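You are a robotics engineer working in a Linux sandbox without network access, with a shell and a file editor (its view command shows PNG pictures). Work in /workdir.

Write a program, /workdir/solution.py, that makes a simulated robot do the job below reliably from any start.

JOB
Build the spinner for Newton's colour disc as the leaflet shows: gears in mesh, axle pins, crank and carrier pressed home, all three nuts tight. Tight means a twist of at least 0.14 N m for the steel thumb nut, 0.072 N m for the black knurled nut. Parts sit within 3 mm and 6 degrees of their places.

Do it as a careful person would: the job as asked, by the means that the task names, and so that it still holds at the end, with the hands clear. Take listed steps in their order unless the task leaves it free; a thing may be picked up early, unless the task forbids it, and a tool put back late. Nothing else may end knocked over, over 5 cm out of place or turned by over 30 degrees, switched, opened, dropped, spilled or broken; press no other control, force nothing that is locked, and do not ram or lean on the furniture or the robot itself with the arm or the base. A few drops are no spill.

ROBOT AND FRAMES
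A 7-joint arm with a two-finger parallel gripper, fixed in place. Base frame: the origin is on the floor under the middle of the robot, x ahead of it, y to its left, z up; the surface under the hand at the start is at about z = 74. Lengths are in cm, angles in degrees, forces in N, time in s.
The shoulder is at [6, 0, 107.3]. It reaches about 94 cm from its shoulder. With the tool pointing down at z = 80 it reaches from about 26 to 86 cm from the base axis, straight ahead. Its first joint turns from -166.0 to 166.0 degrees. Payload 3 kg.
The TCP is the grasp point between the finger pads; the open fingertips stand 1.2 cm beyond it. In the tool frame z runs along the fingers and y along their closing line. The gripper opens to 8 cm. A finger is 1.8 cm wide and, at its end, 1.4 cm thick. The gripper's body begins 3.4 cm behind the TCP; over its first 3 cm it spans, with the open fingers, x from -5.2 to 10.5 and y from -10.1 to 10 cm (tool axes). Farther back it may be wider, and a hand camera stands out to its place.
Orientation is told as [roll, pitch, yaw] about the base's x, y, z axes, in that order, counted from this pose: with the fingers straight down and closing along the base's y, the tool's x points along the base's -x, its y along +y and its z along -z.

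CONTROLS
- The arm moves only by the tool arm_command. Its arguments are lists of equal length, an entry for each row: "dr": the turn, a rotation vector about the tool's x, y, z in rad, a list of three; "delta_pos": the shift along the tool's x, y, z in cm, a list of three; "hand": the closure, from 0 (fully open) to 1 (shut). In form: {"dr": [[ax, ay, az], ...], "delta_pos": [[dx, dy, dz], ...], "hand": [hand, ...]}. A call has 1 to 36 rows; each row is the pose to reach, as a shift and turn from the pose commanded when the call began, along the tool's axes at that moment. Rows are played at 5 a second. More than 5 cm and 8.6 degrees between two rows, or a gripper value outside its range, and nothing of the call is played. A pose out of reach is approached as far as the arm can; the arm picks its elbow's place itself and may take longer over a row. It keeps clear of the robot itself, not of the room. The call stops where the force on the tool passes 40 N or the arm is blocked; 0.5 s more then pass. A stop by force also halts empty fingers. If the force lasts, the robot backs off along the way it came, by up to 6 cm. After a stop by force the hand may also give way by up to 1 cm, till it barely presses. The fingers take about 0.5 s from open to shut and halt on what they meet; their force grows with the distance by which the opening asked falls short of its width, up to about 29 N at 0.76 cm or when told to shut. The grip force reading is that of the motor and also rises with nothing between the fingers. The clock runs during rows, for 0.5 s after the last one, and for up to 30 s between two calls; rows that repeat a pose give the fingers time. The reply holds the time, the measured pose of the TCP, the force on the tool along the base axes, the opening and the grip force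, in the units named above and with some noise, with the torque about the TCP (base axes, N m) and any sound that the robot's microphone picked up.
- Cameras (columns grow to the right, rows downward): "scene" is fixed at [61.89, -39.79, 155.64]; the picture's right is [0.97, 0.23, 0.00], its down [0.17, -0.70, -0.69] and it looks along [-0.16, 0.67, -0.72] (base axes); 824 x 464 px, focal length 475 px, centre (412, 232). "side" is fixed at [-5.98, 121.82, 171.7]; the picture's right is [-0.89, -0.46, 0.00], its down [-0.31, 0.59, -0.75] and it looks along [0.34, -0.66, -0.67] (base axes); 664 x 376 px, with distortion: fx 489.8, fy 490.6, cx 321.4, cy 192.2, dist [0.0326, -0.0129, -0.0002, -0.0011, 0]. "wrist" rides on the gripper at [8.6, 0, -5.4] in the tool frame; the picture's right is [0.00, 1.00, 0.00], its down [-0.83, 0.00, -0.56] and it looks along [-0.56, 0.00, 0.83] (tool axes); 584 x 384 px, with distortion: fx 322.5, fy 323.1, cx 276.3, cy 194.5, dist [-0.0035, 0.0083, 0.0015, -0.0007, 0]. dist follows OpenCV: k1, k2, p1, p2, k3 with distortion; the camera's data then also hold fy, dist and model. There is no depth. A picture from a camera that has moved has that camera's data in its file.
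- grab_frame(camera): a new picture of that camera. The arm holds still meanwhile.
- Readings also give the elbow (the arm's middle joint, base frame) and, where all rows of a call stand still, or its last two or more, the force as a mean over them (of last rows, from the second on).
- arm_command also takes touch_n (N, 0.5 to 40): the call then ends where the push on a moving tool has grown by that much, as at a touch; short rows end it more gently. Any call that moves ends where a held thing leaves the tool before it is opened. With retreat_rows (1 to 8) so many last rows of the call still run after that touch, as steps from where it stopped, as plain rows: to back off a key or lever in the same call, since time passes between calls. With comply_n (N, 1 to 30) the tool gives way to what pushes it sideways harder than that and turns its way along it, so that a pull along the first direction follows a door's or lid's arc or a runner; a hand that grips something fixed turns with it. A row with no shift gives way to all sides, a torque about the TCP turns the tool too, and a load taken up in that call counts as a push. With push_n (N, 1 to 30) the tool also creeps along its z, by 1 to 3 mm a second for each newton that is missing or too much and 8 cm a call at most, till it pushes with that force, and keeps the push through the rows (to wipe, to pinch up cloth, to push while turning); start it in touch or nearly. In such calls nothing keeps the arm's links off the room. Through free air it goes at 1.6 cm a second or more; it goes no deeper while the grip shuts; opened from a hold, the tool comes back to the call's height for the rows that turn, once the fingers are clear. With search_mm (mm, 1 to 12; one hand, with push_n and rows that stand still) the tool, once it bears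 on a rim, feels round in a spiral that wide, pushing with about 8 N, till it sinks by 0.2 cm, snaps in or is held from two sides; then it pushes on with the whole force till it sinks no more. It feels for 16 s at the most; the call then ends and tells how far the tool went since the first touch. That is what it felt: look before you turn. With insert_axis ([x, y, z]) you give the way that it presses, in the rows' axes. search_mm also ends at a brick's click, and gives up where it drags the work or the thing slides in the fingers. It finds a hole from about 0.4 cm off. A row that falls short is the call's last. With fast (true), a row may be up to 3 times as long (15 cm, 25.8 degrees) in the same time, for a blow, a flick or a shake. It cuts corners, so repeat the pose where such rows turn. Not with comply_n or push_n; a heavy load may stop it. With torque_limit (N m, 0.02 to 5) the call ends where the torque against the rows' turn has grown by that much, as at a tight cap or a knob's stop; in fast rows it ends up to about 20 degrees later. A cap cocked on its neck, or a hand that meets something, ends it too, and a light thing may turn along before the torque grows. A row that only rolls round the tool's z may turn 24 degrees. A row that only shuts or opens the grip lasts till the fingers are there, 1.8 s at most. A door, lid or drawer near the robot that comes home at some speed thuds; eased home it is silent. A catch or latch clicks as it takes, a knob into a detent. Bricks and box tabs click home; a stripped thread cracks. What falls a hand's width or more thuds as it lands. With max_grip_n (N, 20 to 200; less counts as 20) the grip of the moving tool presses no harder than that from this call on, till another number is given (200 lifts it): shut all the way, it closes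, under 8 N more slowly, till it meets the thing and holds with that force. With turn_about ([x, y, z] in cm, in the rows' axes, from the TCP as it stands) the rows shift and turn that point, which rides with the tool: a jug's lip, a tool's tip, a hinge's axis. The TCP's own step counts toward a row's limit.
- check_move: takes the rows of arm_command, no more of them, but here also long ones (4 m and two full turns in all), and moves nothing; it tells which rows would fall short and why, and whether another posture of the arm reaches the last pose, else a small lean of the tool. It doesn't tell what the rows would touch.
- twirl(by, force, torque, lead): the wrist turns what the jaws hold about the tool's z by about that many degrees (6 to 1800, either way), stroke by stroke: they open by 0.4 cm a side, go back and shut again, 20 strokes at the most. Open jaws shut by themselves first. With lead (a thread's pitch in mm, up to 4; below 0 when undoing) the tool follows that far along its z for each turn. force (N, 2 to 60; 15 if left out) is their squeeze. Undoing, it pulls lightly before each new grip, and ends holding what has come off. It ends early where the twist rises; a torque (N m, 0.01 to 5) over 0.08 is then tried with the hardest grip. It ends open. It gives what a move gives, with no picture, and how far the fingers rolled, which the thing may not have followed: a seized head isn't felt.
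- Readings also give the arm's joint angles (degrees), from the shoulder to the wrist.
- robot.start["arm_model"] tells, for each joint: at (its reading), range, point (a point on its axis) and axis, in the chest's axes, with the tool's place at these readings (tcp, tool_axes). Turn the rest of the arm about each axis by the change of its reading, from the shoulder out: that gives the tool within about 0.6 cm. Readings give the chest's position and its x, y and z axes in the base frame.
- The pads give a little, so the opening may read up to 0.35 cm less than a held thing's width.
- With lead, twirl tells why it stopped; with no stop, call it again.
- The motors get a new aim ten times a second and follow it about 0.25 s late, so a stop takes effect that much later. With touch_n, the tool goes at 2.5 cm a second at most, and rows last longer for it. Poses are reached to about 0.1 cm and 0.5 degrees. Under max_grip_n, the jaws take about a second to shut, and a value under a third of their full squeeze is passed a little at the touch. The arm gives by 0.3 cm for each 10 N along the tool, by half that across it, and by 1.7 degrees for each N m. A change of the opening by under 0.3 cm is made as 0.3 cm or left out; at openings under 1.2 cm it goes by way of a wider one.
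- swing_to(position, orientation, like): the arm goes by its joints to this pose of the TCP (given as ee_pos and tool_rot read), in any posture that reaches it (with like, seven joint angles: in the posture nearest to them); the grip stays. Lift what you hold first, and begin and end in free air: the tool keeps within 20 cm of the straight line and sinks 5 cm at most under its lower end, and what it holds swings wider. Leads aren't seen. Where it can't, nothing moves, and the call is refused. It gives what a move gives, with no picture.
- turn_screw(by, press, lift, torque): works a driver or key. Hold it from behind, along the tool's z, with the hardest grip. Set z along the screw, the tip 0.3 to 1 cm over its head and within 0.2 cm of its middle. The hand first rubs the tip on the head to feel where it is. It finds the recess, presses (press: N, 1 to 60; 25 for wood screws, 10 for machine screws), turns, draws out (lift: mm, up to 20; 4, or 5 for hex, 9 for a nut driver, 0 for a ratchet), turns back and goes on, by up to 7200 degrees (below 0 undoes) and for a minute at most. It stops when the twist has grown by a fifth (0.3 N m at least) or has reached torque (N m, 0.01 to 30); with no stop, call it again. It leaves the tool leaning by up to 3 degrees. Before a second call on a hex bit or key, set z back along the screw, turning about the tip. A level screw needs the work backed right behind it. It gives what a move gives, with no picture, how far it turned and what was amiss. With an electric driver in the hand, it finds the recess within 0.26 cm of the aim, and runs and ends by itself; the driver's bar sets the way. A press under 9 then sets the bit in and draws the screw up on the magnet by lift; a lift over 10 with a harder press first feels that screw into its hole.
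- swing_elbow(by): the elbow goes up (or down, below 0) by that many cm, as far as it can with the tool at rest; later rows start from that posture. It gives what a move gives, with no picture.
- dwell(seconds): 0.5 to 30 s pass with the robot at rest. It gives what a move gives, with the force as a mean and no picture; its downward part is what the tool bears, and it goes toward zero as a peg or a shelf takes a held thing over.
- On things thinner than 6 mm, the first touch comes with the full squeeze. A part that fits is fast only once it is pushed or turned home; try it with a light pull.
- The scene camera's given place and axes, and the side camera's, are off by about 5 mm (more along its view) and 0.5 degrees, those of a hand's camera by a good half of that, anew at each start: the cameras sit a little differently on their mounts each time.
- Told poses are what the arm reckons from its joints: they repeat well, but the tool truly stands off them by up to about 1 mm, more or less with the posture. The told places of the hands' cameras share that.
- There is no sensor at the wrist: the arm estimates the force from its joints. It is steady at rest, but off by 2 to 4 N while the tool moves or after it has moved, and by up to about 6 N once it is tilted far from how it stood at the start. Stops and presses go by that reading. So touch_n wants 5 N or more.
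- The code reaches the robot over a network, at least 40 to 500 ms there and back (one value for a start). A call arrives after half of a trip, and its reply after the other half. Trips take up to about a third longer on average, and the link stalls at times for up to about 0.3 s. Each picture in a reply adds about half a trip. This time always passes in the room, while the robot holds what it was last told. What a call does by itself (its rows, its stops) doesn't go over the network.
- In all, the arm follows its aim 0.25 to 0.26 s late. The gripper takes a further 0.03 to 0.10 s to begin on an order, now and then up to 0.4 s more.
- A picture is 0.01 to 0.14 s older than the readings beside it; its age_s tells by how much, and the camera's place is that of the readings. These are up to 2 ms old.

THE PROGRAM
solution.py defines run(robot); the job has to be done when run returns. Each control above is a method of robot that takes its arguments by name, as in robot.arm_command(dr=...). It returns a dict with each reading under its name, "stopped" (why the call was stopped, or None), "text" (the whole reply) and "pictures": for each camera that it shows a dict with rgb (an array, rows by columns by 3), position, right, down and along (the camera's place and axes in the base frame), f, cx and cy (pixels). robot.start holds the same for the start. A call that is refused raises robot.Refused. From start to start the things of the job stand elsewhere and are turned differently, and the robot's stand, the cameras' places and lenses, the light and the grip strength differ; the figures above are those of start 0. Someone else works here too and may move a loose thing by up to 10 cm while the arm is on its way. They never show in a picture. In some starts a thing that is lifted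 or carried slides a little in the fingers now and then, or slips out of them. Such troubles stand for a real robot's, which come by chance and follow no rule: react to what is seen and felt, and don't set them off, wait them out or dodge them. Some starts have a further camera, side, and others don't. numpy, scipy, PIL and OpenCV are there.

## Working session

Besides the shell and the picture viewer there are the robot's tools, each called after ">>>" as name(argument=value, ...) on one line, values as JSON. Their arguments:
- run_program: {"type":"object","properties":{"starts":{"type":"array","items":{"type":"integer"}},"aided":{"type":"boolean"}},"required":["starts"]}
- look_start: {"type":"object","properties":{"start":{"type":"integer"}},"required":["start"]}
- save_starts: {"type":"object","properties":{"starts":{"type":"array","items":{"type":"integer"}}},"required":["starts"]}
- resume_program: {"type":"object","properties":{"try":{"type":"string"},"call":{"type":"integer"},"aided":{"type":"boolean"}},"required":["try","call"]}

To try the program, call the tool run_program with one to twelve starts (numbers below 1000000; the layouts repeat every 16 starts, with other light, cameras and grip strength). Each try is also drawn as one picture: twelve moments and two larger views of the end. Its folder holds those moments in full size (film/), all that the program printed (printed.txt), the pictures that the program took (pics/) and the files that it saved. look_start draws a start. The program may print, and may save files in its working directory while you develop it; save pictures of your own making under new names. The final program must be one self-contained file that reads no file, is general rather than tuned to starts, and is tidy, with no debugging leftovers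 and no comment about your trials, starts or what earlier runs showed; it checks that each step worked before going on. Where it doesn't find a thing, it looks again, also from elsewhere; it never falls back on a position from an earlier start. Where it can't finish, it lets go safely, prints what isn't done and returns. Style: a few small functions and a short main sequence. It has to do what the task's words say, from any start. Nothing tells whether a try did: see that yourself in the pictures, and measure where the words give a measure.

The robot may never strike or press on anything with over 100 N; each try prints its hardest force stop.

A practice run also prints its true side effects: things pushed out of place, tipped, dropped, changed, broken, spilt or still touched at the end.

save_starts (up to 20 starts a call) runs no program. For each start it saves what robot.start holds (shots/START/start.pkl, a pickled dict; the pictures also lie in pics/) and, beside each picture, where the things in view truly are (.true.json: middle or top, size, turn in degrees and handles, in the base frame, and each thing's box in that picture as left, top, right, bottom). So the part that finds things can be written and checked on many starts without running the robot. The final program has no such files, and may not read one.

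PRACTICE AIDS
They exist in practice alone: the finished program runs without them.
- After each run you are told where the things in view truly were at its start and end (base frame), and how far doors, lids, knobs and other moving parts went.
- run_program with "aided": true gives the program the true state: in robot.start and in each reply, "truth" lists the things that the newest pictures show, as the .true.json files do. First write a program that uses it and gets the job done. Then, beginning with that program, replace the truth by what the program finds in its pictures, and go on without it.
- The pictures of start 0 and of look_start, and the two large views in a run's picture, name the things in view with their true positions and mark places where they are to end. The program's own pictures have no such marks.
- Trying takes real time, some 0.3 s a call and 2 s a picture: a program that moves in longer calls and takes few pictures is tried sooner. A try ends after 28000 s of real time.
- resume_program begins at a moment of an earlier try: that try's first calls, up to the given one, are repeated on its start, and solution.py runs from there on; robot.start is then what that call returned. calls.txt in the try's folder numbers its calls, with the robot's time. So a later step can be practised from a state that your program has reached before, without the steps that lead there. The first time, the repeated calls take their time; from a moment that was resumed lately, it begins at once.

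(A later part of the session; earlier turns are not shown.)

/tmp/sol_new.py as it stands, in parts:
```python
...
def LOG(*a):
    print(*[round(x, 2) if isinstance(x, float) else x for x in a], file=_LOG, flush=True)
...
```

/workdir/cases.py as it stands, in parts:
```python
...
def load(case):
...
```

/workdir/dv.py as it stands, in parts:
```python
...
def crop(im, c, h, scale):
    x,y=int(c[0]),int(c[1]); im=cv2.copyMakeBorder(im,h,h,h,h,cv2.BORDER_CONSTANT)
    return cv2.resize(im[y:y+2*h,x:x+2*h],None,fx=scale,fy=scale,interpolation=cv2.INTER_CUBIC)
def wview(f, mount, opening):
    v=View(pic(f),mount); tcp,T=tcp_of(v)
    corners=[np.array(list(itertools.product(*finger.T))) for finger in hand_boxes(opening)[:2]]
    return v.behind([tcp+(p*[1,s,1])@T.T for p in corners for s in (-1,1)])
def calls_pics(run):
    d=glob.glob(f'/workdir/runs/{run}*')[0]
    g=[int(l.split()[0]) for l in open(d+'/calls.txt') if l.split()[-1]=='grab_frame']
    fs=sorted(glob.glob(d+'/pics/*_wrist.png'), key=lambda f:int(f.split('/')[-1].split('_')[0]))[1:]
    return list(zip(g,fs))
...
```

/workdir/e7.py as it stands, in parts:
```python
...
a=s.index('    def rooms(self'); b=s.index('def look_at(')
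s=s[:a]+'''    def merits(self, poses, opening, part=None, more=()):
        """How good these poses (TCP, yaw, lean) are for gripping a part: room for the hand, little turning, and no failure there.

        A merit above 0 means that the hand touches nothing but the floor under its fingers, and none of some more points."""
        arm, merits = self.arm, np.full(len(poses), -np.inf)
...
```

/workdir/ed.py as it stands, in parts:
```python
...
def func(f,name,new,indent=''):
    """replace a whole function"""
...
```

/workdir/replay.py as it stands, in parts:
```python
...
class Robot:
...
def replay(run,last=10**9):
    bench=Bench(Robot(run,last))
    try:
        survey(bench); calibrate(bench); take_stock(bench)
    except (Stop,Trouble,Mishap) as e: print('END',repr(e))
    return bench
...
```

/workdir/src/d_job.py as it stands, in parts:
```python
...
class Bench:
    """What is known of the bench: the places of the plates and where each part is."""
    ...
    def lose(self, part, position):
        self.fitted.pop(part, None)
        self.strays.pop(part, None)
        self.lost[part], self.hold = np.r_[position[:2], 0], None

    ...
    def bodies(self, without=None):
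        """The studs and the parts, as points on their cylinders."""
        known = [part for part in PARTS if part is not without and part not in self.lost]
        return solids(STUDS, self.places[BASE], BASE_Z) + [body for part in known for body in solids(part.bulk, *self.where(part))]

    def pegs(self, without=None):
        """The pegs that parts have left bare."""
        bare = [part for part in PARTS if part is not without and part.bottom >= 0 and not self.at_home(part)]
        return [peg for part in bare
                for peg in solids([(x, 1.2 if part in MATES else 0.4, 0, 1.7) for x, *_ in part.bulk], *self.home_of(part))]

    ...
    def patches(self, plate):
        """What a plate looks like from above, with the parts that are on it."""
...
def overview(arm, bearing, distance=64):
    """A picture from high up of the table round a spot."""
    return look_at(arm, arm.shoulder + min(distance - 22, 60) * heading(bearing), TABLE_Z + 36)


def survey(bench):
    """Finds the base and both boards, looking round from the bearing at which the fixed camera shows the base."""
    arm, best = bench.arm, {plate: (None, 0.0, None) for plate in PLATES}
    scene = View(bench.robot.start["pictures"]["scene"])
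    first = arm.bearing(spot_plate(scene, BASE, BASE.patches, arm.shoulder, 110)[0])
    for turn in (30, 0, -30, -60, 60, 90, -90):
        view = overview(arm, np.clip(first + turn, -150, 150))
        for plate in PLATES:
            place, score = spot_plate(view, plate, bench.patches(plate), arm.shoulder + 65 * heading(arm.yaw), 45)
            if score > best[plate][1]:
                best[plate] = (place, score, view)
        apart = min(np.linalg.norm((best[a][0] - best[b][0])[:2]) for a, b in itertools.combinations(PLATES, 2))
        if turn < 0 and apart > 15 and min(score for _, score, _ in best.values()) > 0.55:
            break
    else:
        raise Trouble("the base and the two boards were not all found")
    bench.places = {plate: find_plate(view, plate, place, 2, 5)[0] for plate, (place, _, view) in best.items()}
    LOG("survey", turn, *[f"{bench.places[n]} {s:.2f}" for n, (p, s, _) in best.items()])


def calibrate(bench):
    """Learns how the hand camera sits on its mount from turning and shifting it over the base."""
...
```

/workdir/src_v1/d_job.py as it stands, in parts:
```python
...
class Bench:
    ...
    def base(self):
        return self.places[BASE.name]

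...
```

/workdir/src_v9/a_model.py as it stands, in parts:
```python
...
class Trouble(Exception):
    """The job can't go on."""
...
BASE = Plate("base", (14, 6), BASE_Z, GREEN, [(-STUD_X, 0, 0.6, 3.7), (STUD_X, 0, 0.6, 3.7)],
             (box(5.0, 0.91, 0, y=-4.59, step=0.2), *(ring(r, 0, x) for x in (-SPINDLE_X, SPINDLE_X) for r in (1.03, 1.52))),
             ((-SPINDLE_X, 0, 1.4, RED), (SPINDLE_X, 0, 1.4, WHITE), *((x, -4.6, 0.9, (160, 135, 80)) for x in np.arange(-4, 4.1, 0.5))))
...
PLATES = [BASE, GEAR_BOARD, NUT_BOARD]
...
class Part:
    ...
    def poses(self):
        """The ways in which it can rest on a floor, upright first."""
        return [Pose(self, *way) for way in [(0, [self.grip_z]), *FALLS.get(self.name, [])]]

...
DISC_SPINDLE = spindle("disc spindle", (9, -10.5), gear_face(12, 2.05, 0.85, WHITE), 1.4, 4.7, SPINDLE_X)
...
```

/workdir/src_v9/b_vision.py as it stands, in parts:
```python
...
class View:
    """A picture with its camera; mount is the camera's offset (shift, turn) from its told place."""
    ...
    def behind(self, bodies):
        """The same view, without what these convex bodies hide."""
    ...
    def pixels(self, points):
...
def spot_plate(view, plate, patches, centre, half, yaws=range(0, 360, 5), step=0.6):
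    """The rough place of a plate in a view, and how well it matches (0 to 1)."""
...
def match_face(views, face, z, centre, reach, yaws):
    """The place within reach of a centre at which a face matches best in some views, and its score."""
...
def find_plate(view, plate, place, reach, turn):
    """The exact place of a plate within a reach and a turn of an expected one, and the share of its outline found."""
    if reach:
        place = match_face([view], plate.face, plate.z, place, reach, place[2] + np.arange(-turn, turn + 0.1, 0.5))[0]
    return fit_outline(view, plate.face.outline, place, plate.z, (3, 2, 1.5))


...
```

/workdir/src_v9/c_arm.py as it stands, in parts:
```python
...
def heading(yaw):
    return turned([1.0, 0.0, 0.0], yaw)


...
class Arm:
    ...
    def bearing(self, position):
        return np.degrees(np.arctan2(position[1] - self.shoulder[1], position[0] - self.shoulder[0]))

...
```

```bash
cd /workdir && (python3 replay.py 028_start120 > v/rp120.txt 2>&1 & python3 replay.py 028_start124 80 > v/rp124.txt 2>&1; wait); cut -c1-230 v/rp120.txt | head -120
```

```text
[#2 003] [#4 005] [#6 008] [#8 011 OFF 67.9] [#10 013 OFF 73.1] [#12 016 OFF 88.0] [#14 018 OFF 87.6] END Trouble('the base and the two boards were not all found')
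Traceback (most recent call last):
  File "/workdir/replay.py", line 32, in <module>
    b=replay(sys.argv[1],*map(int,sys.argv[2:])); pickle.dump(dict(mount=b.arm.mount,places=[b.places[p] for p in PLATES]),open(f'/workdir/v/rp_{sys.argv[1]}.pkl','wb'))
                                                                                             ~~~~~~~~^^^
KeyError: Plate(name='base', half=(14, 6), z=76.7, colour=(38, 60, 50), handles=[(-11.0, 0, 0.6, 3.7), (11.0, 0, 0.6, 3.7)], marks=(array([[-5.  , -3.78,  0.  ,  0.  , -1.  ,  0.  ],
       [-5.  , -3.98,  0.  ,  0.  , -1.  ,  0.  ],
       [-5.  , -4.19,  0.  ,  0.  , -1.  ,  0.  ],
       [-5.  , -4.39,  0.  ,  0.  , -1.  ,  0.  ],
       [-5.  , -4.59,  0.  ,  0.  , -1.  ,  0.  ],
       [-5.  , -4.79,  0.  ,  0.  , -1.  ,  0.  ],
       [-5.  , -4.99,  0.  ,  0.  , -1.  ,  0.  ],
       [-5.  , -5.2 ,  0.  ,  0.  , -1.  ,  0.  ],
       [-5.  , -5.4 ,  0.  ,  0.  , -1.  ,  0.  ],
       [-4.9 , -5.5 ,  0.  ,  1.  ,  0.  ,  0.  ],
       [-4.7 , -5.5 ,  0.  ,  1.  ,  0.  ,  0.  ],
       [-4.5 , -5.5 ,  0.  ,  1.  ,  0.  ,  0.  ],
       [-4.3 , -5.5 ,  0.  ,  1.  ,  0.  ,  0.  ],
       [-4.1 , -5.5 ,  0.  ,  1.  ,  0.  ,  0.  ],
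       [-3.9 , -5.5 ,  0.  ,  1.  ,  0.  ,  0.  ],
       [-3.7 , -5.5 ,  0.  ,  1.  ,  0.  ,  0.  ],
       [-3.5 , -5.5 ,  0.  ,  1.  ,  0.  ,  0.  ],
       [-3.3 , -5.5 ,  0.  ,  1.  ,  0.  ,  0.  ],
       [-3.1 , -5.5 ,  0.  ,  1.  ,  0.  ,  0.  ],
       [-2.9 , -5.5 ,  0.  ,  1.  ,  0.  ,  0.  ],
       [-2.7 , -5.5 ,  0.  ,  1.  ,  0.  ,  0.  ],
       [-2.5 , -5.5 ,  0.  ,  1.  ,  0.  ,  0.  ],
       [-2.3 , -5.5 ,  0.  ,  1.  ,  0.  ,  0.  ],
       [-2.1 , -5.5 ,  0.  ,  1.  ,  0.  ,  0.  ],
       [-1.9 , -5.5 ,  0.  ,  1.  ,  0.  ,  0.  ],
       [-1.7 , -5.5 ,  0.  ,  1.  ,  0.  ,  0.  ],
       [-1.5 , -5.5 ,  0.  ,  1.  ,  0.  ,  0.  ],
       [-1.3 , -5.5 ,  0.  ,  1.  ,  0.  ,  0.  ],
       [-1.1 , -5.5 ,  0.  ,  1.  ,  0.  ,  0.  ],
       [-0.9 , -5.5 ,  0.  ,  1.  ,  0.  ,  0.  ],
       [-0.7 , -5.5 ,  0.  ,  1.  ,  0.  ,  0.  ],
       [-0.5 , -5.5 ,  0.  ,  1.  ,  0.  ,  0.  ],
       [-0.3 , -5.5 ,  0.  ,  1.  ,  0.  ,  0.  ],
       [-0.1 , -5.5 ,  0.  ,  1.  ,  0.  ,  0.  ],
       [ 0.1 , -5.5 ,  0.  ,  1.  ,  0.  ,  0.  ],
       [ 0.3 , -5.5 ,  0.  ,  1.  ,  0.  ,  0.  ],
       [ 0.5 , -5.5 ,  0.  ,  1.  ,  0.  ,  0.  ],
       [ 0.7 , -5.5 ,  0.  ,  1.  ,  0.  ,  0.  ],
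       [ 0.9 , -5.5 ,  0.  ,  1.  ,  0.  ,  0.  ],
       [ 1.1 , -5.5 ,  0.  ,  1.  ,  0.  ,  0.  ],
       [ 1.3 , -5.5 ,  0.  ,  1.  ,  0.  ,  0.  ],
       [ 1.5 , -5.5 ,  0.  ,  1.  ,  0.  ,  0.  ],
       [ 1.7 , -5.5 ,  0.  ,  1.  ,  0.  ,  0.  ],
       [ 1.9 , -5.5 ,  0.  ,  1.  ,  0.  ,  0.  ],
       [ 2.1 , -5.5 ,  0.  ,  1.  ,  0.  ,  0.  ],
       [ 2.3 , -5.5 ,  0.  ,  1.  ,  0.  ,  0.  ],
       [ 2.5 , -5.5 ,  0.  ,  1.  ,  0.  ,  0.  ],
       [ 2.7 , -5.5 ,  0.  ,  1.  ,  0.  ,  0.  ],
       [ 2.9 , -5.5 ,  0.  ,  1.  ,  0.  ,  0.  ],
       [ 3.1 , -5.5 ,  0.  ,  1.  ,  0.  ,  0.  ],
       [ 3.3 , -5.5 ,  0.  ,  1.  ,  0.  ,  0.  ],
       [ 3.5 , -5.5 ,  0.  ,  1.  ,  0.  ,  0.  ],
       [ 3.7 , -5.5 ,  0.  ,  1.  ,  0.  ,  0.  ],
       [ 3.9 , -5.5 ,  0.  ,  1.  ,  0.  ,  0.  ],
       [ 4.1 , -5.5 ,  0.  ,  1.  ,  0.  ,  0.  ],
       [ 4.3 , -5.5 ,  0.  ,  1.  ,  0.  ,  0.  ],
       [ 4.5 , -5.5 ,  0.  ,  1.  ,  0.  ,  0.  ],
       [ 4.7 , -5.5 ,  0.  ,  1.  ,  0.  ,  0.  ],
       [ 4.9 , -5.5 ,  0.  ,  1.  ,  0.  ,  0.  ],
       [ 5.  , -5.4 ,  0.  ,  0.  ,  1.  ,  0.  ],
       [ 5.  , -5.2 ,  0.  ,  0.  ,  1.  ,  0.  ],
       [ 5.  , -4.99,  0.  ,  0.  ,  1.  ,  0.  ],
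       [ 5.  , -4.79,  0.  ,  0.  ,  1.  ,  0.  ],
       [ 5.  , -4.59,  0.  ,  0.  ,  1.  ,  0.  ],
       [ 5.  , -4.39,  0.  ,  0.  ,  1.  ,  0.  ],
       [ 5.  , -4.19,  0.  ,  0.  ,  1.  ,  0.  ],
       [ 5.  , -3.98,  0.  ,  0.  ,  1.  ,  0.  ],
       [ 5.  , -3.78,  0.  ,  0.  ,  1.  ,  0.  ],
       [ 4.9 , -3.68,  0.  , -1.  ,  0.  ,  0.  ],
       [ 4.7 , -3.68,  0.  , -1.  ,  0.  ,  0.  ],
       [ 4.5 , -3.68,  0.  , -1.  ,  0.  ,  0.  ],
       [ 4.3 , -3.68,  0.  , -1.  ,  0.  ,  0.  ],
       [ 4.1 , -3.68,  0.  , -1.  ,  0.  ,  0.  ],
       [ 3.9 , -3.68,  0.  , -1.  ,  0.  ,  0.  ],
       [ 3.7 , -3.68,  0.  , -1.  ,  0.  ,  0.  ],
       [ 3.5 , -3.68,  0.  , -1.  ,  0.  ,  0.  ],
       [ 3.3 , -3.68,  0.  , -1.  ,  0.  ,  0.  ],
       [ 3.1 , -3.68,  0.  , -1.  ,  0.  ,  0.  ],
       [ 2.9 , -3.68,  0.  , -1.  ,  0.  ,  0.  ],
       [ 2.7 , -3.68,  0.  , -1.  ,  0.  ,  0.  ],
       [ 2.5 , -3.68,  0.  , -1.  ,  0.  ,  0.  ],
       [ 2.3 , -3.68,  0.  , -1.  ,  0.  ,  0.  ],
       [ 2.1 , -3.68,  0.  , -1.  ,  0.  ,  0.  ],
       [ 1.9 , -3.68,  0.  , -1.  ,  0.  ,  0.  ],
       [ 1.7 , -3.68,  0.  , -1.  ,  0.  ,  0.  ],
       [ 1.5 , -3.68,  0.  , -1.  ,  0.  ,  0.  ],
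       [ 1.3 , -3.68,  0.  , -1.  ,  0.  ,  0.  ],
       [ 1.1 , -3.68,  0.  , -1.  ,  0.  ,  0.  ],
       [ 0.9 , -3.68,  0.  , -1.  ,  0.  ,  0.  ],
       [ 0.7 , -3.68,  0.  , -1.  ,  0.  ,  0.  ],
       [ 0.5 , -3.68,  0.  , -1.  ,  0.  ,  0.  ],
       [ 0.3 , -3.68,  0.  , -1.  ,  0.  ,  0.  ],
       [ 0.1 , -3.68,  0.  , -1.  ,  0.  ,  0.  ],
       [-0.1 , -3.68,  0.  , -1.  ,  0.  ,  0.  ],
       [-0.3 , -3.68,  0.  , -1.  ,  0.  ,  0.  ],
       [-0.5 , -3.68,  0.  , -1.  ,  0.  ,  0.  ],
       [-0.7 , -3.68,  0.  , -1.  ,  0.  ,  0.  ],
       [-0.9 , -3.68,  0.  , -1.  ,  0.  ,  0.  ],
       [-1.1 , -3.68,  0.  , -1.  ,  0.  ,  0.  ],
       [-1.3 , -3.68,  0.  , -1.  ,  0.  ,  0.  ],
       [-1.5 , -3.68,  0.  , -1.  ,  0.  ,  0.  ],
       [-1.7 , -3.68,  0.  , -1.  ,  0.  ,  0.  ],
       [-1.9 , -3.68,  0.  , -1.  ,  0.  ,  0.  ],
       [-2.1 , -3.68,  0.  , -1.  ,  0.  ,  0.  ],
       [-2.3 , -3.68,  0.  , -1.  ,  0.  ,  0.  ],
       [-2.5 , -3.68,  0.  , -1.  ,  0.  ,  0.  ],
       [-2.7 , -3.68,  0.  , -1.  ,  0.  ,  0.  ],
       [-2.9 , -3.68,  0.  , -1.  ,  0.  ,  0.  ],
       [-3.1 , -3.68,  0.  , -1.  ,  0.  ,  0.  ],
       [-3.3 , -3.68,  0.  , -1.  ,  0.  ,  0.  ],
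       [-3.5 , -3.68,  0.  , -1.  ,  0.  ,  0.  ],
       [-3.7 , -3.68,  0.  , -1.  ,  0.  ,  0.  ],
       [-3.9 , -3.68,  0.  , -1.  ,  0.  ,  0.  ],
       [-4.1 , -3.68,  0.  , -1.  ,  0.  ,  0.  ],
       [-4.3 , -3.68,  0.  , -1.  ,  0.  ,  0.  ],
```

```bash
cd /workdir && cat > t29.py <<'EOF'
from replay import *
sp=dv.spot_plate
def spot(view,plate,*a,**k):
    r=sp(view,plate,*a,**k); print(plate.name,r[0],round(r[1],2),end=' | '); return r
dv.spot_plate=spot
for run in ('028_start120','028_start124'):
    b=replay(run,6); print()
EOF
python3 t29.py 2>&1 | cut -c1-900; head -c 1500 v/rp124.txt
```

```text
base [ 59.45  54.74 225.  ] 0.82 | [#2 003] base [55.44 44.92 80.  ] 0.31 | gear board [ 36.79  74.92 320.  ] 0.74 | nut board [ 34.37  72.75 265.  ] 0.57 | [#4 005] base [ 60.32  54.57 225.  ] 0.88 | gear board [ 32.93  72.58 345.  ] 0.62 | nut board [ 34.98  73.27 255.  ] 0.53 | [#6 008] base [59.9  50.17 20.  ] 0.39 | gear board [85.37 31.39 15.  ] 0.47 | nut board [ 82.01  26.44 330.  ] 0.57 | END Stop()

base [57.9 47.2 80. ] 0.75 | [#2 003] base [57.86 48.32 70.  ] 0.55 | gear board [ 35.79  69.77 300.  ] 0.8 | nut board [ 33.39  68.29 245.  ] 0.54 | [#4 005] base [58.23 47.59 75.  ] 0.89 | gear board [ 37.63  70.38 285.  ] 0.61 | nut board [ 33.82  68.41 245.  ] 0.51 | [#6 008] base [57.52 42.63 90.  ] 0.41 | gear board [ 84.61  27.98 330.  ] 0.47 | nut board [ 78.32  22.19 305.  ] 0.64 | survey -30 [58.59 47.92 76.66] 0.89 [ 34.92  69.03 301.49] 0.80 [ 78.01  22.47 307.72] 0.64
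END Stop()

[#2 003] [#4 005] [#6 008] survey -30 [58.59 47.92 76.66] 0.89 [ 34.92  69.03 301.49] 0.80 [ 78.01  22.47 307.72] 0.64
[#8 011] [#10 013] [#12 016] [#14 018] [#16 021] [#18 023] [#20 026] mount [-0.11 -0.12  0.39] [-0.32 -0.29  0.15] [58.92 47.76 76.22] 0.17611264795898837 [0.99 0.98 0.98 0.99 0.97 0.98 0.94]
[#22 029]     nut board [ 0.26 -0.39 -0.32] 0.89 of 0.77
  stock pillar 0.8792937397956848
  stock pillar 0.8738588690757751
  stock bush 0.8433812260627747
  stock bush 0.7993724346160889
  stock thumb nut 0.8407517671585083
  stock thumb nut 0.850295901298523
  stock black nut 0.8641395568847656
[#24 032]     gear board [ 0.41  0.1  -0.07] 0.95 of 0.69
  stock axle pin 0.6375386118888855
  stock axle pin 0.642889678478241
  stock disc spindle 0.018406052142381668
[#26 034]     gear board [ 0.03  0.01 -0.15] 0.93 of 0.62
  disc spindle seen [-0.1   0.32 -6.73] 0.04 yaw 41
[#28 037]     gear board [0.08 0.09 0.02] 0.97 of 0.31
  disc spindle seen [-0.25 -0.15 -0.2 ] 0.03 yaw 130
[#30 039]     gear board [-0.06 -0.08 -0.05] 0.91 of 0.62
  at home? 0.028423700481653214
[#32 042]   SEARCH disc spindle [31.13 56.08] 0 74.0 [19.13 52.03 22.5 ] 0.36102336000751806
[#34 045]   SEARCH disc spindle [24.18 40.57] 100 74.0 [ 15.03  49.87 225.  ] 0.47326273209339864
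[#36 048] [#38 051] [#40 053]     examine [17.46 50.55  3.  ] | 0: +0.00 0.15 | 100: +0.00 0.15 
  SEARCH disc spindle [24.18 40.57] 100 74.0 [10.38 40.42 52.5 ] 0.36154631021860484
[#42 057]   SEARCH disc spindle [14.22
```

```bash
cd /workdir && cat ed.py && python3 - <<'EOF'
from ed import *
func('d_job','survey','''def survey(bench):
    """Finds the base and both boards, looking round from the bearing at which the fixed camera shows the base."""
    arm, sightings = bench.arm, {plate: [] for plate in PLATES}
    scene = View(bench.robot.start["pictures"]["scene"])
    first = arm.bearing(spot_plate(scene, BASE, BASE.patches, arm.shoulder, 110)[0])

    def merit(trio):
        apart = min(np.linalg.norm((a[0] - b[0])[:2]) for a, b in itertools.combinations(trio, 2))
        return sum(score for _, score, _ in trio) - 3 * (apart < 15)
    for turn in (30, 0, -30, -60, 60, 90, -90):
        view = overview(arm, np.clip(first + turn, -150, 150))
        for plate in PLATES:
            sightings[plate].append((*spot_plate(view, plate, bench.patches(plate), arm.shoulder + 65 * heading(arm.yaw), 45), view))
        best = max(itertools.product(*sightings.values()), key=merit)
        if turn < 0 and merit(best) > 0 and min(score for _, score, _ in best) > (0.45 if turn == -90 else 0.55):
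            break
    else:
        raise Trouble("the base and the two boards were not all found")
    bench.places = {plate: find_plate(view, plate, place, 2, 5)[0] for plate, (place, _, view) in zip(PLATES, best)}
    LOG("survey", turn, *[f"{bench.places[n]} {s:.2f}" for n, (p, s, _) in zip(PLATES, best)])
''')
EOF
python3 replay.py 028_start120 > v/rp120.txt 2>&1; cut -c1-200 v/rp120.txt | head -110
```

```text
def sub(f, *pairs):
    p=f'/workdir/src/{f}.py'; s=open(p).read()
    for a,b in zip(pairs[::2],pairs[1::2]):
        assert s.count(a)==1,(s.count(a),a[:80]); s=s.replace(a,b)
    open(p,'w').write(s)
def func(f,name,new,indent=''):
    """replace a whole function"""
    import re
    p=f'/workdir/src/{f}.py'; s=open(p).read()
    a=s.index(f'\n{indent}def {name}(')+1
    m=re.compile(r'\n\n+(?=%s[^ \n])'%indent if not indent else r'\n\n+(?= {0,4}[^ \n])').search(s,a)
    b=m.start() if m else len(s)-1
    open(p,'w').write(s[:a]+new.strip('\n')+s[b:])
[#2 003] [#4 005] [#6 008] survey -30 [ 60.38  55.08 227.34] 0.88 [ 35.88  73.69 319.49] 0.74 [ 81.89  26.62 330.42] 0.57
[#8 011] [#10 013] [#12 016] [#14 018] [#16 021] [#18 023] [#20 026] mount [-0.01  0.05  0.46] [ 0.11 -0.15  0.04] [ 60.38  55.11 227.21] 0.25436678384008904 [0.98 0.94 0.96 0.96 0.93 0.92 0.94]
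[#22 029]     nut board [ 0.08  0.01 -0.1 ] 0.99 of 0.79
  stock pillar 0.8838858604431152
  stock pillar 0.8823026418685913
  stock thumb nut 0.21005085110664368
  stock thumb nut 0.8564836978912354
  stock black nut 0.8832903504371643
[#24 031]     gear board [-0.11  0.08 -0.01] 0.84 of 0.75
  stock axle pin 0.521510899066925
  stock axle pin 0.5846729874610901
  stock disc spindle 0.006698667071759701
[#26 034]     gear board [ 0.37 -0.13 -0.1 ] 0.75 of 0.62
  disc spindle seen [ 0.07  0.24 -1.77] 0.01 yaw 46
[#28 036]     gear board [-0.26  0.23  0.05] 0.78 of 0.43
  disc spindle seen [  0.36  -0.   -16.49] 0.01 yaw -44
[#30 039]     gear board [ 0.02 -0.01 -0.1 ] 0.66 of 0.63
  at home? 0.024767044931650162
[#32 041]   SEARCH disc spindle [35.89 60.04] 0 74.0 [22.84 55.84  0.  ] 0.343077488847681
[#34 044]   SEARCH disc spindle [28.31 44.83] 100 74.0 [ 18.41  53.68 225.  ] 0.447476192100628
[#36 047] [#38 049] [#40 052]     examine [18.52 56.19  4.5 ] | 0: +0.00 0.15 | 100: +0.00 0.15 
  SEARCH disc spindle [28.31 44.83] 100 74.0 [ 27.26  44.68 225.  ] 0.3597510424820152
[#42 055]   SEARCH disc spindle [18.92 59.  ] 0 74.0 [21.47 53.6  15.  ] 0.3659787612992364
[#44 058]   SEARCH disc spindle [45.28 45.87] 100 74.0 [ 35.23  40.62 127.5 ] 0.33188428024987915
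[#46 061]   SEARCH disc spindle [26.5  74.21] 100 76.45 [ 31.3   84.86 307.5 ] 0.30242353677749634
[#48 063]   SEARCH disc spindle [52.85 61.09] 100 74.0 [49.1  52.54 30.  ] 0.3700738017623489
[#50 066]   SEARCH disc spindle [43.47 75.26] 100 76.45 [ 55.17  79.46 330.  ] 0.38589319667300664
[#52 069]   SEARCH disc spindle [35.89 60.04] 100 74.0 [27.34 57.94  0.  ] 0.39721062859973394
[#54 072] [#56 074] [#58 076]     gear board [-0.04  0.03  0.  ] 0.91 of 0.41
    gear board [ 0.04 -0.03  0.19] 0.64 of 0.50
    gear board [ 0.    0.02 -0.12] 0.90 of 0.28
    examine [ 30.69  58.7  112.5 ] | 0: +0.00 0.13 | 100: +0.00 0.14 | 62: +0.00 0.13 | 80: +1.80 0.19 | 120: +1.80 0.10 
  SEARCH disc spindle [35.89 60.04] 100 74.0 [ 24.64  54.34 142.5 ] 0.3414235807753898
[#61 080] [#63 082] [#65 085]     examine [ 26.16  51.11 304.5 ] | 0: +0.00 0.16 | 100: +0.00 0.25 
[#67 088]   SEARCH disc spindle [28.31 44.83] 100 74.0 [ 35.51  41.98 142.5 ] 0.39749632816056946
[#70 091] [#72 094] [#74 096]     examine [33.43 42.59 12.  ] | 0: +0.00 0.16 | 100: +0.00 0.15 
  SEARCH disc spindle [28.31 44.83] 100 74.0 [ 22.31  40.18 315.  ] 0.3506718455134211
[#77 100] [#79 102] [#81 104]     examine [ 26.46  38.5  139.5 ] | 0: +0.00 0.11 | 100: +0.00 0.13 
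[#83 107]   SEARCH disc spindle [18.92 59.  ] 100 74.0 [ 18.62  58.25 217.5 ] 0.36860583601771174
[#85 109] [#87 111] [#89 114]     examine [19.03 57.4   4.5 ] | 0: +0.00 0.14 | 100: +0.00 0.12 
  SEARCH disc spindle [18.92 59.  ] 100 74.0 [ 16.82  59.75 217.5 ] 0.36506455492328954
[#92 118] [#94 120] [#96 122]     examine [17.57 58.54 10.5 ] | 0: +0.00 0.15 | 100: +0.00 0.15 
[#98 125]   SEARCH disc spindle [45.28 45.87] 100 76.45 [ 32.98  46.92 315.  ] 0.46262394737552953
[#100 127] [#102 129] [#104 131]     examine [32.3  44.79 15.  ] | 0: +0.00 0.15 | 100: +0.00 0.15 
  SEARCH disc spindle [45.28 45.87] 100 76.45 [ 44.83  34.32 315.  ] 0.43141479427750046
[#107 135] [#109 137] [#111 139]     examine [ 41.72  36.36 156.  ] | 0: +0.00 0.13 | 100: +0.00 0.14 
[#113 142]   SEARCH disc spindle [26.5  74.21] 100 76.45 [ 16.3   65.21 307.5 ] 0.3583314048277365
[#115 144] [#117 146] [#119 148]     gear board [-0.08 -0.11  0.01] 0.88 of 0.66
    gear board [0.09 0.02 0.04] 0.96 of 0.22
    gear board [-0.06  0.03 -0.06] 0.92 of 0.23
    examine [ 19.07  68.64 117.  ] | 0: +0.00 0.07 | 100: +0.00 0.14 | 62: +0.45 0.11 | 80: +0.00 0.14 | 120: +0.45 0.11 
  SEARCH disc spindle [26.5  74.21] 0 76.45 [23.95 87.86 22.5 ] 0.3575559000711183
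[#121 151]   SEARCH disc spindle [52.85 61.09] 100 76.45 [ 55.25  52.24 127.5 ] 0.4871859341054349
[#124 154] [#126 156] [#128 158]     base [ 0.03 -0.03  0.06] 0.98 of 0.99
    base [ 0.02 -0.02 -0.08] 0.93 of 0.94
    base [-0.05  0.04  0.13] 0.95 of 0.56
    examine [54.08 56.38 40.5 ] | 0: +2.70 0.17 | 100: +2.70 0.17 | 62: +0.45 0.17 | 80: +2.20 0.12 | 120: +2.20 0.14 
  SEARCH disc spindle [52.85 61.09] 100 74.0 [ 55.4   74.74 232.5 ] 0.36224134870477626
[#130 161]   SEARCH disc spindle [43.47 75.26] 0 76.45 [37.02 87.56 15.  ] 0.3130723093007062
END Trouble('the disc spindle was not found')
```

```bash
cd /workdir && cat > t30.py <<'EOF'
from dv import *
st=pickle.load(open('v/rp_028_start120.pkl','rb')); m=st['mount']; print(st)
run='028_start120'; p=np.array([32.7,57.3,77.7]); ims=[]
pose=DISC_SPINDLE.poses[0]
for c,f in calls_pics(run):
    if c in (24,30,32,34,42,44,52,54,56,58):
        v=wview(f,m,8.0); u=v.pixels([p])[0]
        res=[match_face([v],pose,fl,np.r_[p[:2],0],2,np.arange(0,30,7.5)) for fl in (74,74.45,74.9)]
        print(c,u.round(),[(r[0].round(1).tolist(),round(r[1],2)) for r in res])
        d=np.linalg.norm(v.origin-p); r=int(6*322/d)
        im=crop(np.clip(v.image[:,:,::-1]*1.2,0,255).astype(np.uint8),u,r,300/2/r); im=cv2.resize(im,(300,300)); cv2.putText(im,f'#{c}',(3,14),0,0.5,(0,0,255)); ims.append(im)
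cv2.imwrite('v/a.png',np.vstack([np.hstack(ims[:5]),np.hstack(ims[5:10])]))
EOF
python3 t30.py; sed -n 235,312p src/a_model.py
```

```text
{'mount': array([-0.01,  0.05,  0.46,  0.  , -0.  ,  0.  ]), 'places': [array([ 60.39,  55.11, 227.32]), array([ 35.87,  73.81, 319.42]), array([ 81.97,  26.64, 330.32])]}
24 [188. -34.] [([33.8, 58.9, 15.0], 0.01), ([33.6, 59.1, 22.5], 0.01), ([33.7, 59.0, 22.5], 0.02)]
             [(0, 0.9, 0, 2.05), *((x, 0.89, 1.3, 2.05) for x in (-1.2, -2.4, -3.5)), (-3.5, 0.8, 2.05, 4.5)], 1.8, 2.0, (-SPINDLE_X, 6.2), 1.4)
CARRIER = Part("carrier", NUT_BOARD, (-7.5, 10), round_face(2.2, 1.7, 0, 0.6, WHITE),
               [(0, 0.9, 0, 1.6), (0, 1.7, 1.6, 2.2), (0, 0.3, 2.2, 4.7)], 0.55, 3.55, (SPINDLE_X, 6.2), 1.4)
DISC = Part("colour disc", NUT_BOARD, (5.5, 7), disc_face(2.18), [(0, 5, 1.0, 1.3), (0, 1.15, 1.3, 2.2)],
            2.3, 2.65, (SPINDLE_X, 7.4), 2.5)
BLACK_NUT = Part("black nut", NUT_BOARD, (6, -10.5), round_face(1.38, 1.3, 0.32, 1.38, BLACK), [(0, 0.6, 0, 0.45), (0, 1.28, 0.45, 1.4)],
                 2.6, 1.65, (SPINDLE_X, 9.6), 1.4)
PARTS = [*PINS, DISC_SPINDLE, SPACER, BLUE_GEAR, YELLOW_GEAR, CRANK_SPINDLE, *PILLARS, BRIDGE, *BUSHES, *THUMB_NUTS,
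         CRANK, CARRIER, DISC, BLACK_NUT]
MATES = {BLUE_GEAR: (DISC_SPINDLE, DISC_SPINDLE.face), YELLOW_GEAR: (BLUE_GEAR, gear_face(12, 2.7, 0, BLUE)),
         CRANK_SPINDLE: (YELLOW_GEAR, gear_face(12, 2.7, 0, YELLOW))}
# how parts come to rest after a fall: the angle by which they are tipped over, and where along the axis they are gripped then
FALLS = {"axle pin": [(96, [2.4, 4.4, 3.7])],
         "disc spindle": [(100, [3.6, 4.8, 6.1])],
         "spacer": [(90, [0.8])],
         "crank spindle": [(62, [5.6, 6.1]), (125, [0.6, 6.1])],
         "pillar": [(90, [2.3, 1.0, 3.1])],
         "bush": [(90, [1.1]), (54, [1.1]), (180, [0.9])],
         "thumb nut": [(90, [1.0]), (180, [0.9])],
         "crank": [(21, [1.9], 180), (90, [3.4], 90, -3.5), (90, [3.4], -90, -3.5), (146, [1.2])],
         "carrier": [(63, [3.55]), (119, [1.9])],
         "black nut": [(90, [1.0]), (180, [0.9])]}
LEANS = {"axle pin": [55, 75, 115, 133], "disc spindle": [62, 80, 120], "crank spindle": [42, 85, 105], "pillar": [45, 67]}


class Pose:
    """The face of a part that is spun about its axis and tipped over towards x; its origin is on the floor, under the first grip."""

    def __init__(self, part, tip, grips, spin=0, grip_x=0):
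        self.part, self.tip, self.colour = part, tip, part.face.colour
        self.axes = Rotation.from_euler("zy", [spin, tip], degrees=True).as_matrix()
        self.grips = np.array([(grip_x, 0, z) for z in grips])
        self.width = 2 * max(r for x, r, low, top in part.bulk if x == grip_x and low <= grips[0] <= top) if tip else part.width
        self.lift = -((part.body - self.grips[0]) @ self.axes[2]).min()
        self.z = self.lift if tip else part.face.z - part.bottom
        self.by_face = tip < 30 and part not in (*PINS, *MATES)
        self.period = 360 if tip % 180 else part.face.period * self.by_face
        self.blur = 0.28 * (part in (BLUE_GEAR, YELLOW_GEAR))
        faint = part in (DISC_SPINDLE, *MATES, BRIDGE) or tip == 90 and part.top < 1.5
        self.full = 0.74 if faint else 1.0      # teeth, long edges and short walls never match in full
        self.outline = self.seen_from(np.array([0, 1, 100]))
        x, radius, bottom, top = max(part.bulk, key=lambda cylinder: cylinder[1])
        wall = np.vstack([ring(0.8 * radius, z)[:, :3] for z in np.linspace(bottom, top, 5)[1:-1]])
        self.skin = self.laid(part.face.skin if self.by_face else wall[wall[:, :2] @ self.axes[2, :2] > -0.01] + [x, 0, 0])
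        beyond = [line((0, y, end + 0.4 * way), (0, y, end + 2.4 * way), 0.2)
                  for y in (-0.25, 0.25) for end, way in ((part.bottom, -1), (part.top, 1))]
        self.gaps = self.laid(np.vstack(beyond)) if part.bottom < 0 and not self.by_face else None

    def laid(self, rows):
        """Points or outline rows of the upright part, in this pose."""
        points = (rows[..., :3] - self.grips[0]) @ self.axes.T + self.lift * UP
        return np.c_[points, rows[:, 3:] @ self.axes.T] if rows.shape[-1] > 3 else points

    def seen_from(self, eye):
        """The walls and rims that an eye sees; on a shaft it is the edges of the gleam that show, on a gear the pitch circle."""
        part, sight = self.part, (eye - self.z * UP) @ self.axes
        if self.by_face:
            return self.laid(part.face.seen_from(sight))
        sight /= np.linalg.norm(sight)
        across = np.cross(UP, sight) / np.linalg.norm(sight[:2])
        bulk = [(x, min(radius, 2.8), bottom, top) for x, radius, bottom, top in part.bulk]
        rows = [ring(part.face.bore, part.top if sight[2] > 0 else part.bottom)] if part.face.bore and abs(sight[2]) > 0.3 else []
        for x, radius, bottom, top in bulk:
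            aside = across * radius * (0.6 if radius < 0.5 else 1)
            rows += [line([x, 0, bottom] + side * aside, [x, 0, top] + side * aside, 0.15) for side in (-1, 1)]
            for rim, facing in ((ring(radius, bottom, x), sight[2] < 0), (ring(radius, top, x), sight[2] > 0)):
                rows.append(rim[facing | (np.cross(rim[:, 3:], UP) @ sight > 0)][::2])
        rows = np.vstack(rows)
        xs, ys, zs = np.moveaxis(rows[:, None, :3] + np.linspace(0.1, 6, 30)[:, None] * sight, -1, 0)
        hidden = [(np.hypot(xs - x, ys) < radius) & (bottom < zs) & (zs < top) for x, radius, bottom, top in bulk if radius > 0.5]
        return self.laid(rows[~np.any(hidden, axis=(0, 2))])


def solids(bulk, place, z):
    """For each cylinder of a thing at its place, points on its rims, wall and top."""
    return [np.vstack([at(place, ring(r, height, x)[::3, :3], z)
                       for r, height in [(radius / 2, top)] + [(radius, h) for h in np.linspace(bottom, top, 6)]])
            for x, radius, bottom, top in bulk]Traceback (most recent call last):
  File "/workdir/t30.py", line 11, in <module>
    im=crop(np.clip(v.image[:,:,::-1]*1.2,0,255).astype(np.uint8),u,r,300/2/r); im=cv2.resize(im,(300,300)); cv2.putText(im,f'#{c}',(3,14),0,0.5,(0,0,255)); ims.append(im)
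  File "/workdir/dv.py", line 36, in crop
    return cv2.resize(im[y:y+2*h,x:x+2*h],None,fx=scale,fy=scale,interpolation=cv2.INTER_CUBIC)
           ~~~~~~~~~~^^^^^^^^^^^^^^^^^^^^^^^^^^^^^^^^^^^^^^^^^^^^^^^^^^^^^^^^^^^^^^^^^^^^^^^^^^
cv2.error: OpenCV(4.12.0) /io/opencv/modules/imgproc/src/resize.cpp:4208: error: (-215:Assertion failed) !ssize.empty() in function 'resize'
```

View /workdir/v/a.png

```text
The path /workdir/v/a.png does not exist. Please provide a valid path.
```

```bash
cd /workdir && sed -i 's/if c in (24,30,32,34,42,44,52,54,56,58):/if c in (26,28,30,32,34,42,52,54,56,58):/; s/        d=np.linalg.norm(v.origin-p); r=int/        u=np.clip(u,0,[583,383]); d=np.linalg.norm(v.origin-p); r=int/' t30.py && python3 t30.py
```

```text
{'mount': array([-0.01,  0.05,  0.46,  0.  , -0.  ,  0.  ]), 'places': [array([ 60.39,  55.11, 227.32]), array([ 35.87,  73.81, 319.42]), array([ 81.97,  26.64, 330.32])]}
26 [346. 128.] [([32.8, 57.1, 15.0], 0.6), ([32.9, 57.0, 15.0], 0.6), ([33.1, 56.9, 15.0], 0.56)]
28 [254.  76.] [([32.8, 57.2, 15.0], 0.67), ([32.7, 57.2, 15.0], 0.64), ([32.6, 57.2, 15.0], 0.62)]
30 [349. 124.] [([32.8, 57.2, 15.0], 0.63), ([33.0, 57.1, 15.0], 0.62), ([33.1, 57.0, 15.0], 0.59)]
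32 [302. 124.] [([32.8, 57.2, 15.0], 0.59), ([32.8, 56.9, 15.0], 0.51), ([32.7, 56.8, 15.0], 0.44)]
34 [295. 287.] [([32.8, 57.0, 15.0], 0.19), ([33.0, 57.4, 15.0], 0.18), ([32.8, 57.0, 15.0], 0.16)]
42 [102. 186.] [([32.8, 57.1, 15.0], 0.4), ([32.4, 56.9, 15.0], 0.38), ([32.1, 56.7, 15.0], 0.32)]
52 [326. 190.] [([32.9, 57.2, 15.0], 0.56), ([33.2, 57.1, 15.0], 0.51), ([33.5, 57.1, 15.0], 0.52)]
54 [276. 205.] [([32.8, 57.2, 15.0], 0.47), ([32.4, 57.2, 15.0], 0.47), ([32.1, 57.2, 15.0], 0.4)]
56 [200.  92.] [([32.8, 57.2, 15.0], 0.63), ([32.8, 57.0, 15.0], 0.61), ([32.7, 56.9, 15.0], 0.54)]
58 [357.  95.] [([32.8, 57.2, 15.0], 0.61), ([32.8, 57.4, 15.0], 0.61), ([32.8, 57.5, 15.0], 0.56)]
```

View /workdir/v/a.png

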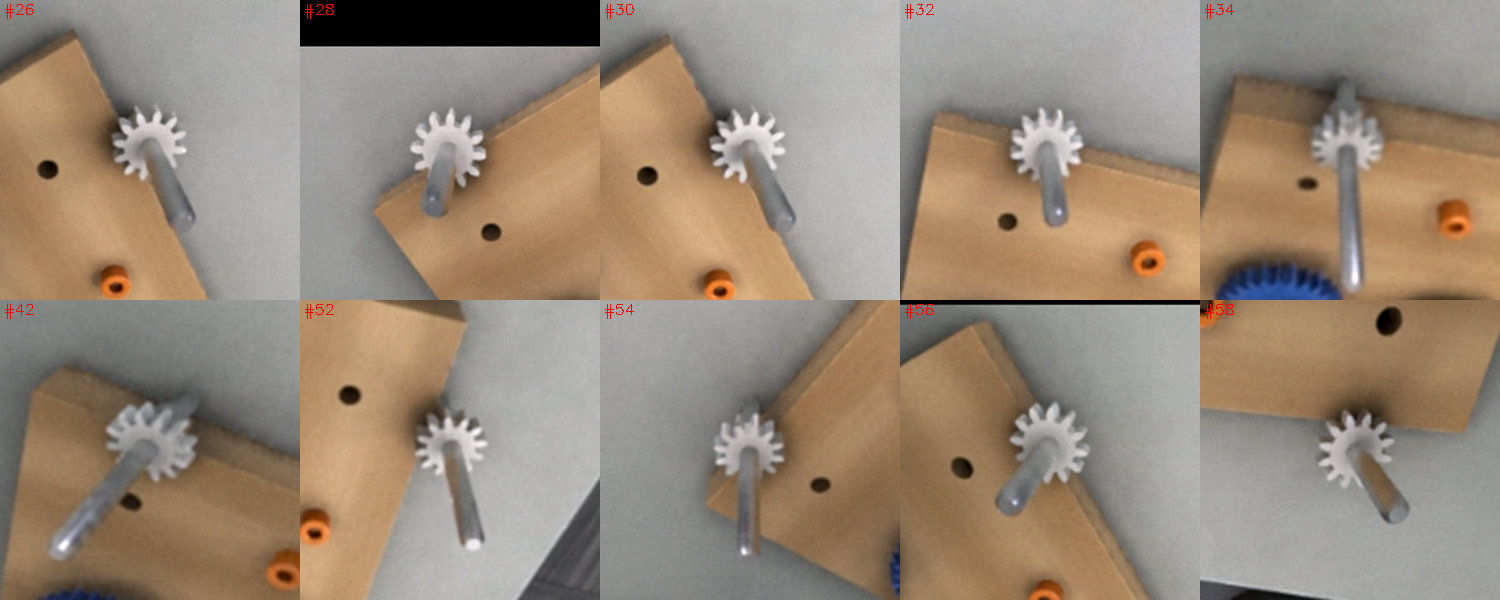

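```bash
cd /workdir && cat > t31.py <<'EOF'
from replay import *
st=pickle.load(open('v/rp_028_start120.pkl','rb')); m=st['mount']
run='028_start120'; p=np.array([32.7,57.3,77.7]); ims=[]
b=Bench(Robot(run)); b.places=dict(zip(PLATES,st['places'])); part=DISC_SPINDLE; b.lose(part,[35.89,60.04])
pose=DISC_SPINDLE.poses[0]
for c,f in calls_pics(run):
    if c in (32,52):
        v=wview(f,m,8.0); v2=v.behind(b.bodies(part)+b.pegs(part))
        for vv in (v,v2):
            for reach in (2,4,5,8,14):
                r=match_face([vv],pose,74,np.r_[p[:2],0],reach,np.arange(0,30,7.5)); print(c,reach,r[0].round(1),round(r[1],2),end=' | ')
            print()
        for dx in np.arange(0,0.15,0.03):
            r=match_face([v2],pose,74,np.r_[35.89+dx,60.04,0],14,np.arange(0,30,7.5)); print(r[0].round(1),round(r[1],2),end=' | ')
        print()
        ims.append((v2.image*(0.4+0.6*v2.clear[...,None]))[:,:,::-1])
cv2.imwrite('v/a.png',np.hstack(ims))
EOF
python3 t31.py
```

```text
32 2 [32.8 57.2 15. ] 0.59 | 32 4 [32.8 57.2 15. ] 0.31 | 32 5 [33.3 58.6  0. ] 0.19 | 32 8 [33.2 58.6  0. ] 0.2 | 32 14 [22.7 55.8  7.5] 0.27 | 
32 2 [32.8 57.2 15. ] 0.59 | 32 4 [32.8 57.2 15. ] 0.31 | 32 5 [33.3 58.6  0. ] 0.19 | 32 8 [33.2 58.6  0. ] 0.2 | 32 14 [22.7 55.8  7.5] 0.27 | 
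[22.8 55.8  0. ] 0.25 | [22.7 55.7  0. ] 0.26 | [22.8 55.7  0. ] 0.25 | [22.8 55.8  0. ] 0.25 | [22.8 55.8  0. ] 0.25 | 
52 2 [32.9 57.2 15. ] 0.56 | 52 4 [32.8 57.2 15. ] 0.4 | 52 5 [31.3 57.4  0. ] 0.23 | 52 8 [31.2 57.4  0. ] 0.25 | 52 14 [31.2 57.4  0. ] 0.25 | 
52 2 [32.9 57.2 15. ] 0.56 | 52 4 [32.8 57.2 15. ] 0.4 | 52 5 [31.3 57.4  0. ] 0.23 | 52 8 [31.2 57.4  0. ] 0.25 | 52 14 [31.2 57.4  0. ] 0.25 | 
[31.2 57.6  0. ] 0.25 | [31.3 57.6  0. ] 0.25 | [31.3 57.6  0. ] 0.25 | [31.3 57.6  0. ] 0.25 | [31.4 57.6  0. ] 0.25 | [ WARN:0@2.542] global loadsave.cpp:1063 imwrite_ Unsupported depth image for selected encoder is fallbacked to CV_8U.
```

```bash
cd /workdir && sed -n 44,84p runs/028_start124/calls.txt | tr '\n' ';'; echo; cut -c1-220 v/rp124.txt | sed -n 20,60p; ls runs/028_start124/film
```

```text
44 151.8 s grab_frame;45 156.7 s arm_command;46 157.2 s grab_frame;47 162.2 s arm_command;48 162.6 s grab_frame;49 190.1 s check_move;50 193.4 s arm_command;51 199.3 s arm_command;52 200.4 s arm_command;53 202.8 s arm_command;54 204.1 s arm_command;55 204.6 s check_move;56 206.8 s arm_command;57 208.4 s arm_command;58 209.9 s arm_command;59 211.9 s arm_command;60 217.8 s arm_command;61 219.5 s arm_command;62 219.9 s grab_frame;63 225.0 s arm_command;64 225.5 s grab_frame;65 228.2 s arm_command;66 228.6 s grab_frame;67 236.7 s arm_command;68 237.2 s grab_frame;69 241.9 s arm_command;70 242.3 s grab_frame;71 247.3 s arm_command;72 247.7 s grab_frame;73 283.4 s arm_command;74 284.7 s arm_command;75 285.1 s grab_frame;76 292.3 s arm_command;77 292.7 s grab_frame;78 301.0 s arm_command;79 301.5 s grab_frame;80 306.4 s arm_command;81 306.9 s grab_frame;82 311.8 s arm_command;83 312.2 s grab_frame;84 348.1 s arm_command;
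  at home? 0.028423700481653214
[#32 042]   SEARCH disc spindle [31.13 56.08] 0 74.0 [19.13 52.03 22.5 ] 0.36102336000751806
[#34 045]   SEARCH disc spindle [24.18 40.57] 100 74.0 [ 15.03  49.87 225.  ] 0.47326273209339864
[#36 048] [#38 051] [#40 053]     examine [17.46 50.55  3.  ] | 0: +0.00 0.15 | 100: +0.00 0.15 
  SEARCH disc spindle [24.18 40.57] 100 74.0 [10.38 40.42 52.5 ] 0.36154631021860484
[#42 057]   SEARCH disc spindle [14.22 54.34] 100 74.0 [  9.42  66.04 217.5 ] 0.5221153030524383
[#44 060] [#46 062] [#48 065]     examine [  9.65  65.7  217.5 ] | 0: +0.00 0.20 | 100: +0.00 0.52 
  way up 24.215917964915587 130.66927715359031 True
  scoop [-0.  0.  0.] 0.75 of 0.8 yaw 129 lean 45 
  carry 21 [81 81 81 82 82 82 83 83 84 84 85 85 86 86 87 87 87 87 87 87 87]
  set down True [31.39 55.14 82.14] yaw 46 lean -55 0.75 [25.18]
  lower [-0.   0.  -0.5] [0. 0. 0.] 
[#62 082 OFF 56.6]     gear board [0. 0. 0.] 0.00 of 0.00
[#64 085 OFF 21.4]   SEEK gear board [ 35.3   69.1  301.36] [-0.07 -0.05  0.12] [0.98, 0.94]
[#66 087 OFF 21.4]     gear board [ 0.17 -0.05 -0.12] 0.86 of 0.37
  disc spindle seen [-0.19  0.   15.  ] 0.00 yaw 41
[#68 089 OFF 30.7]     gear board [-0.09  0.11  0.01] 0.74 of 0.47
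  disc spindle seen [-0.19 -0.28 16.39] 0.08 yaw 130
[#70 092 OFF 30.7]     gear board [0.03 0.2  0.9 ] 0.05 of 0.02
[#72 094 OFF 35.1]   SEEK gear board [ 23.29  67.73 314.93] [-12.09  -1.42  13.69] [0.23, 0.71]
[#75 098 OFF 18.2]   at home? 0.08420640975236893
[#77 100 OFF 33.4]   SEARCH disc spindle [31.07 56.01] 100 76.45 [ 17.87  60.66 330.  ] 0.009773327415255276
[#79 103 OFF 36.8]   SEARCH disc spindle [24.13 40.49] 100 74.0 [ 31.18  50.24 180.  ] 0.4201154048378403
END Stop()
00_0s.png
01_29s.png
02_64s.png
03_88s.png
04_143s.png
05_200s.png
06_283s.png
07_420s.png
08_587s.png
09_730s.png
10_942s.png
11_1162s.png
```

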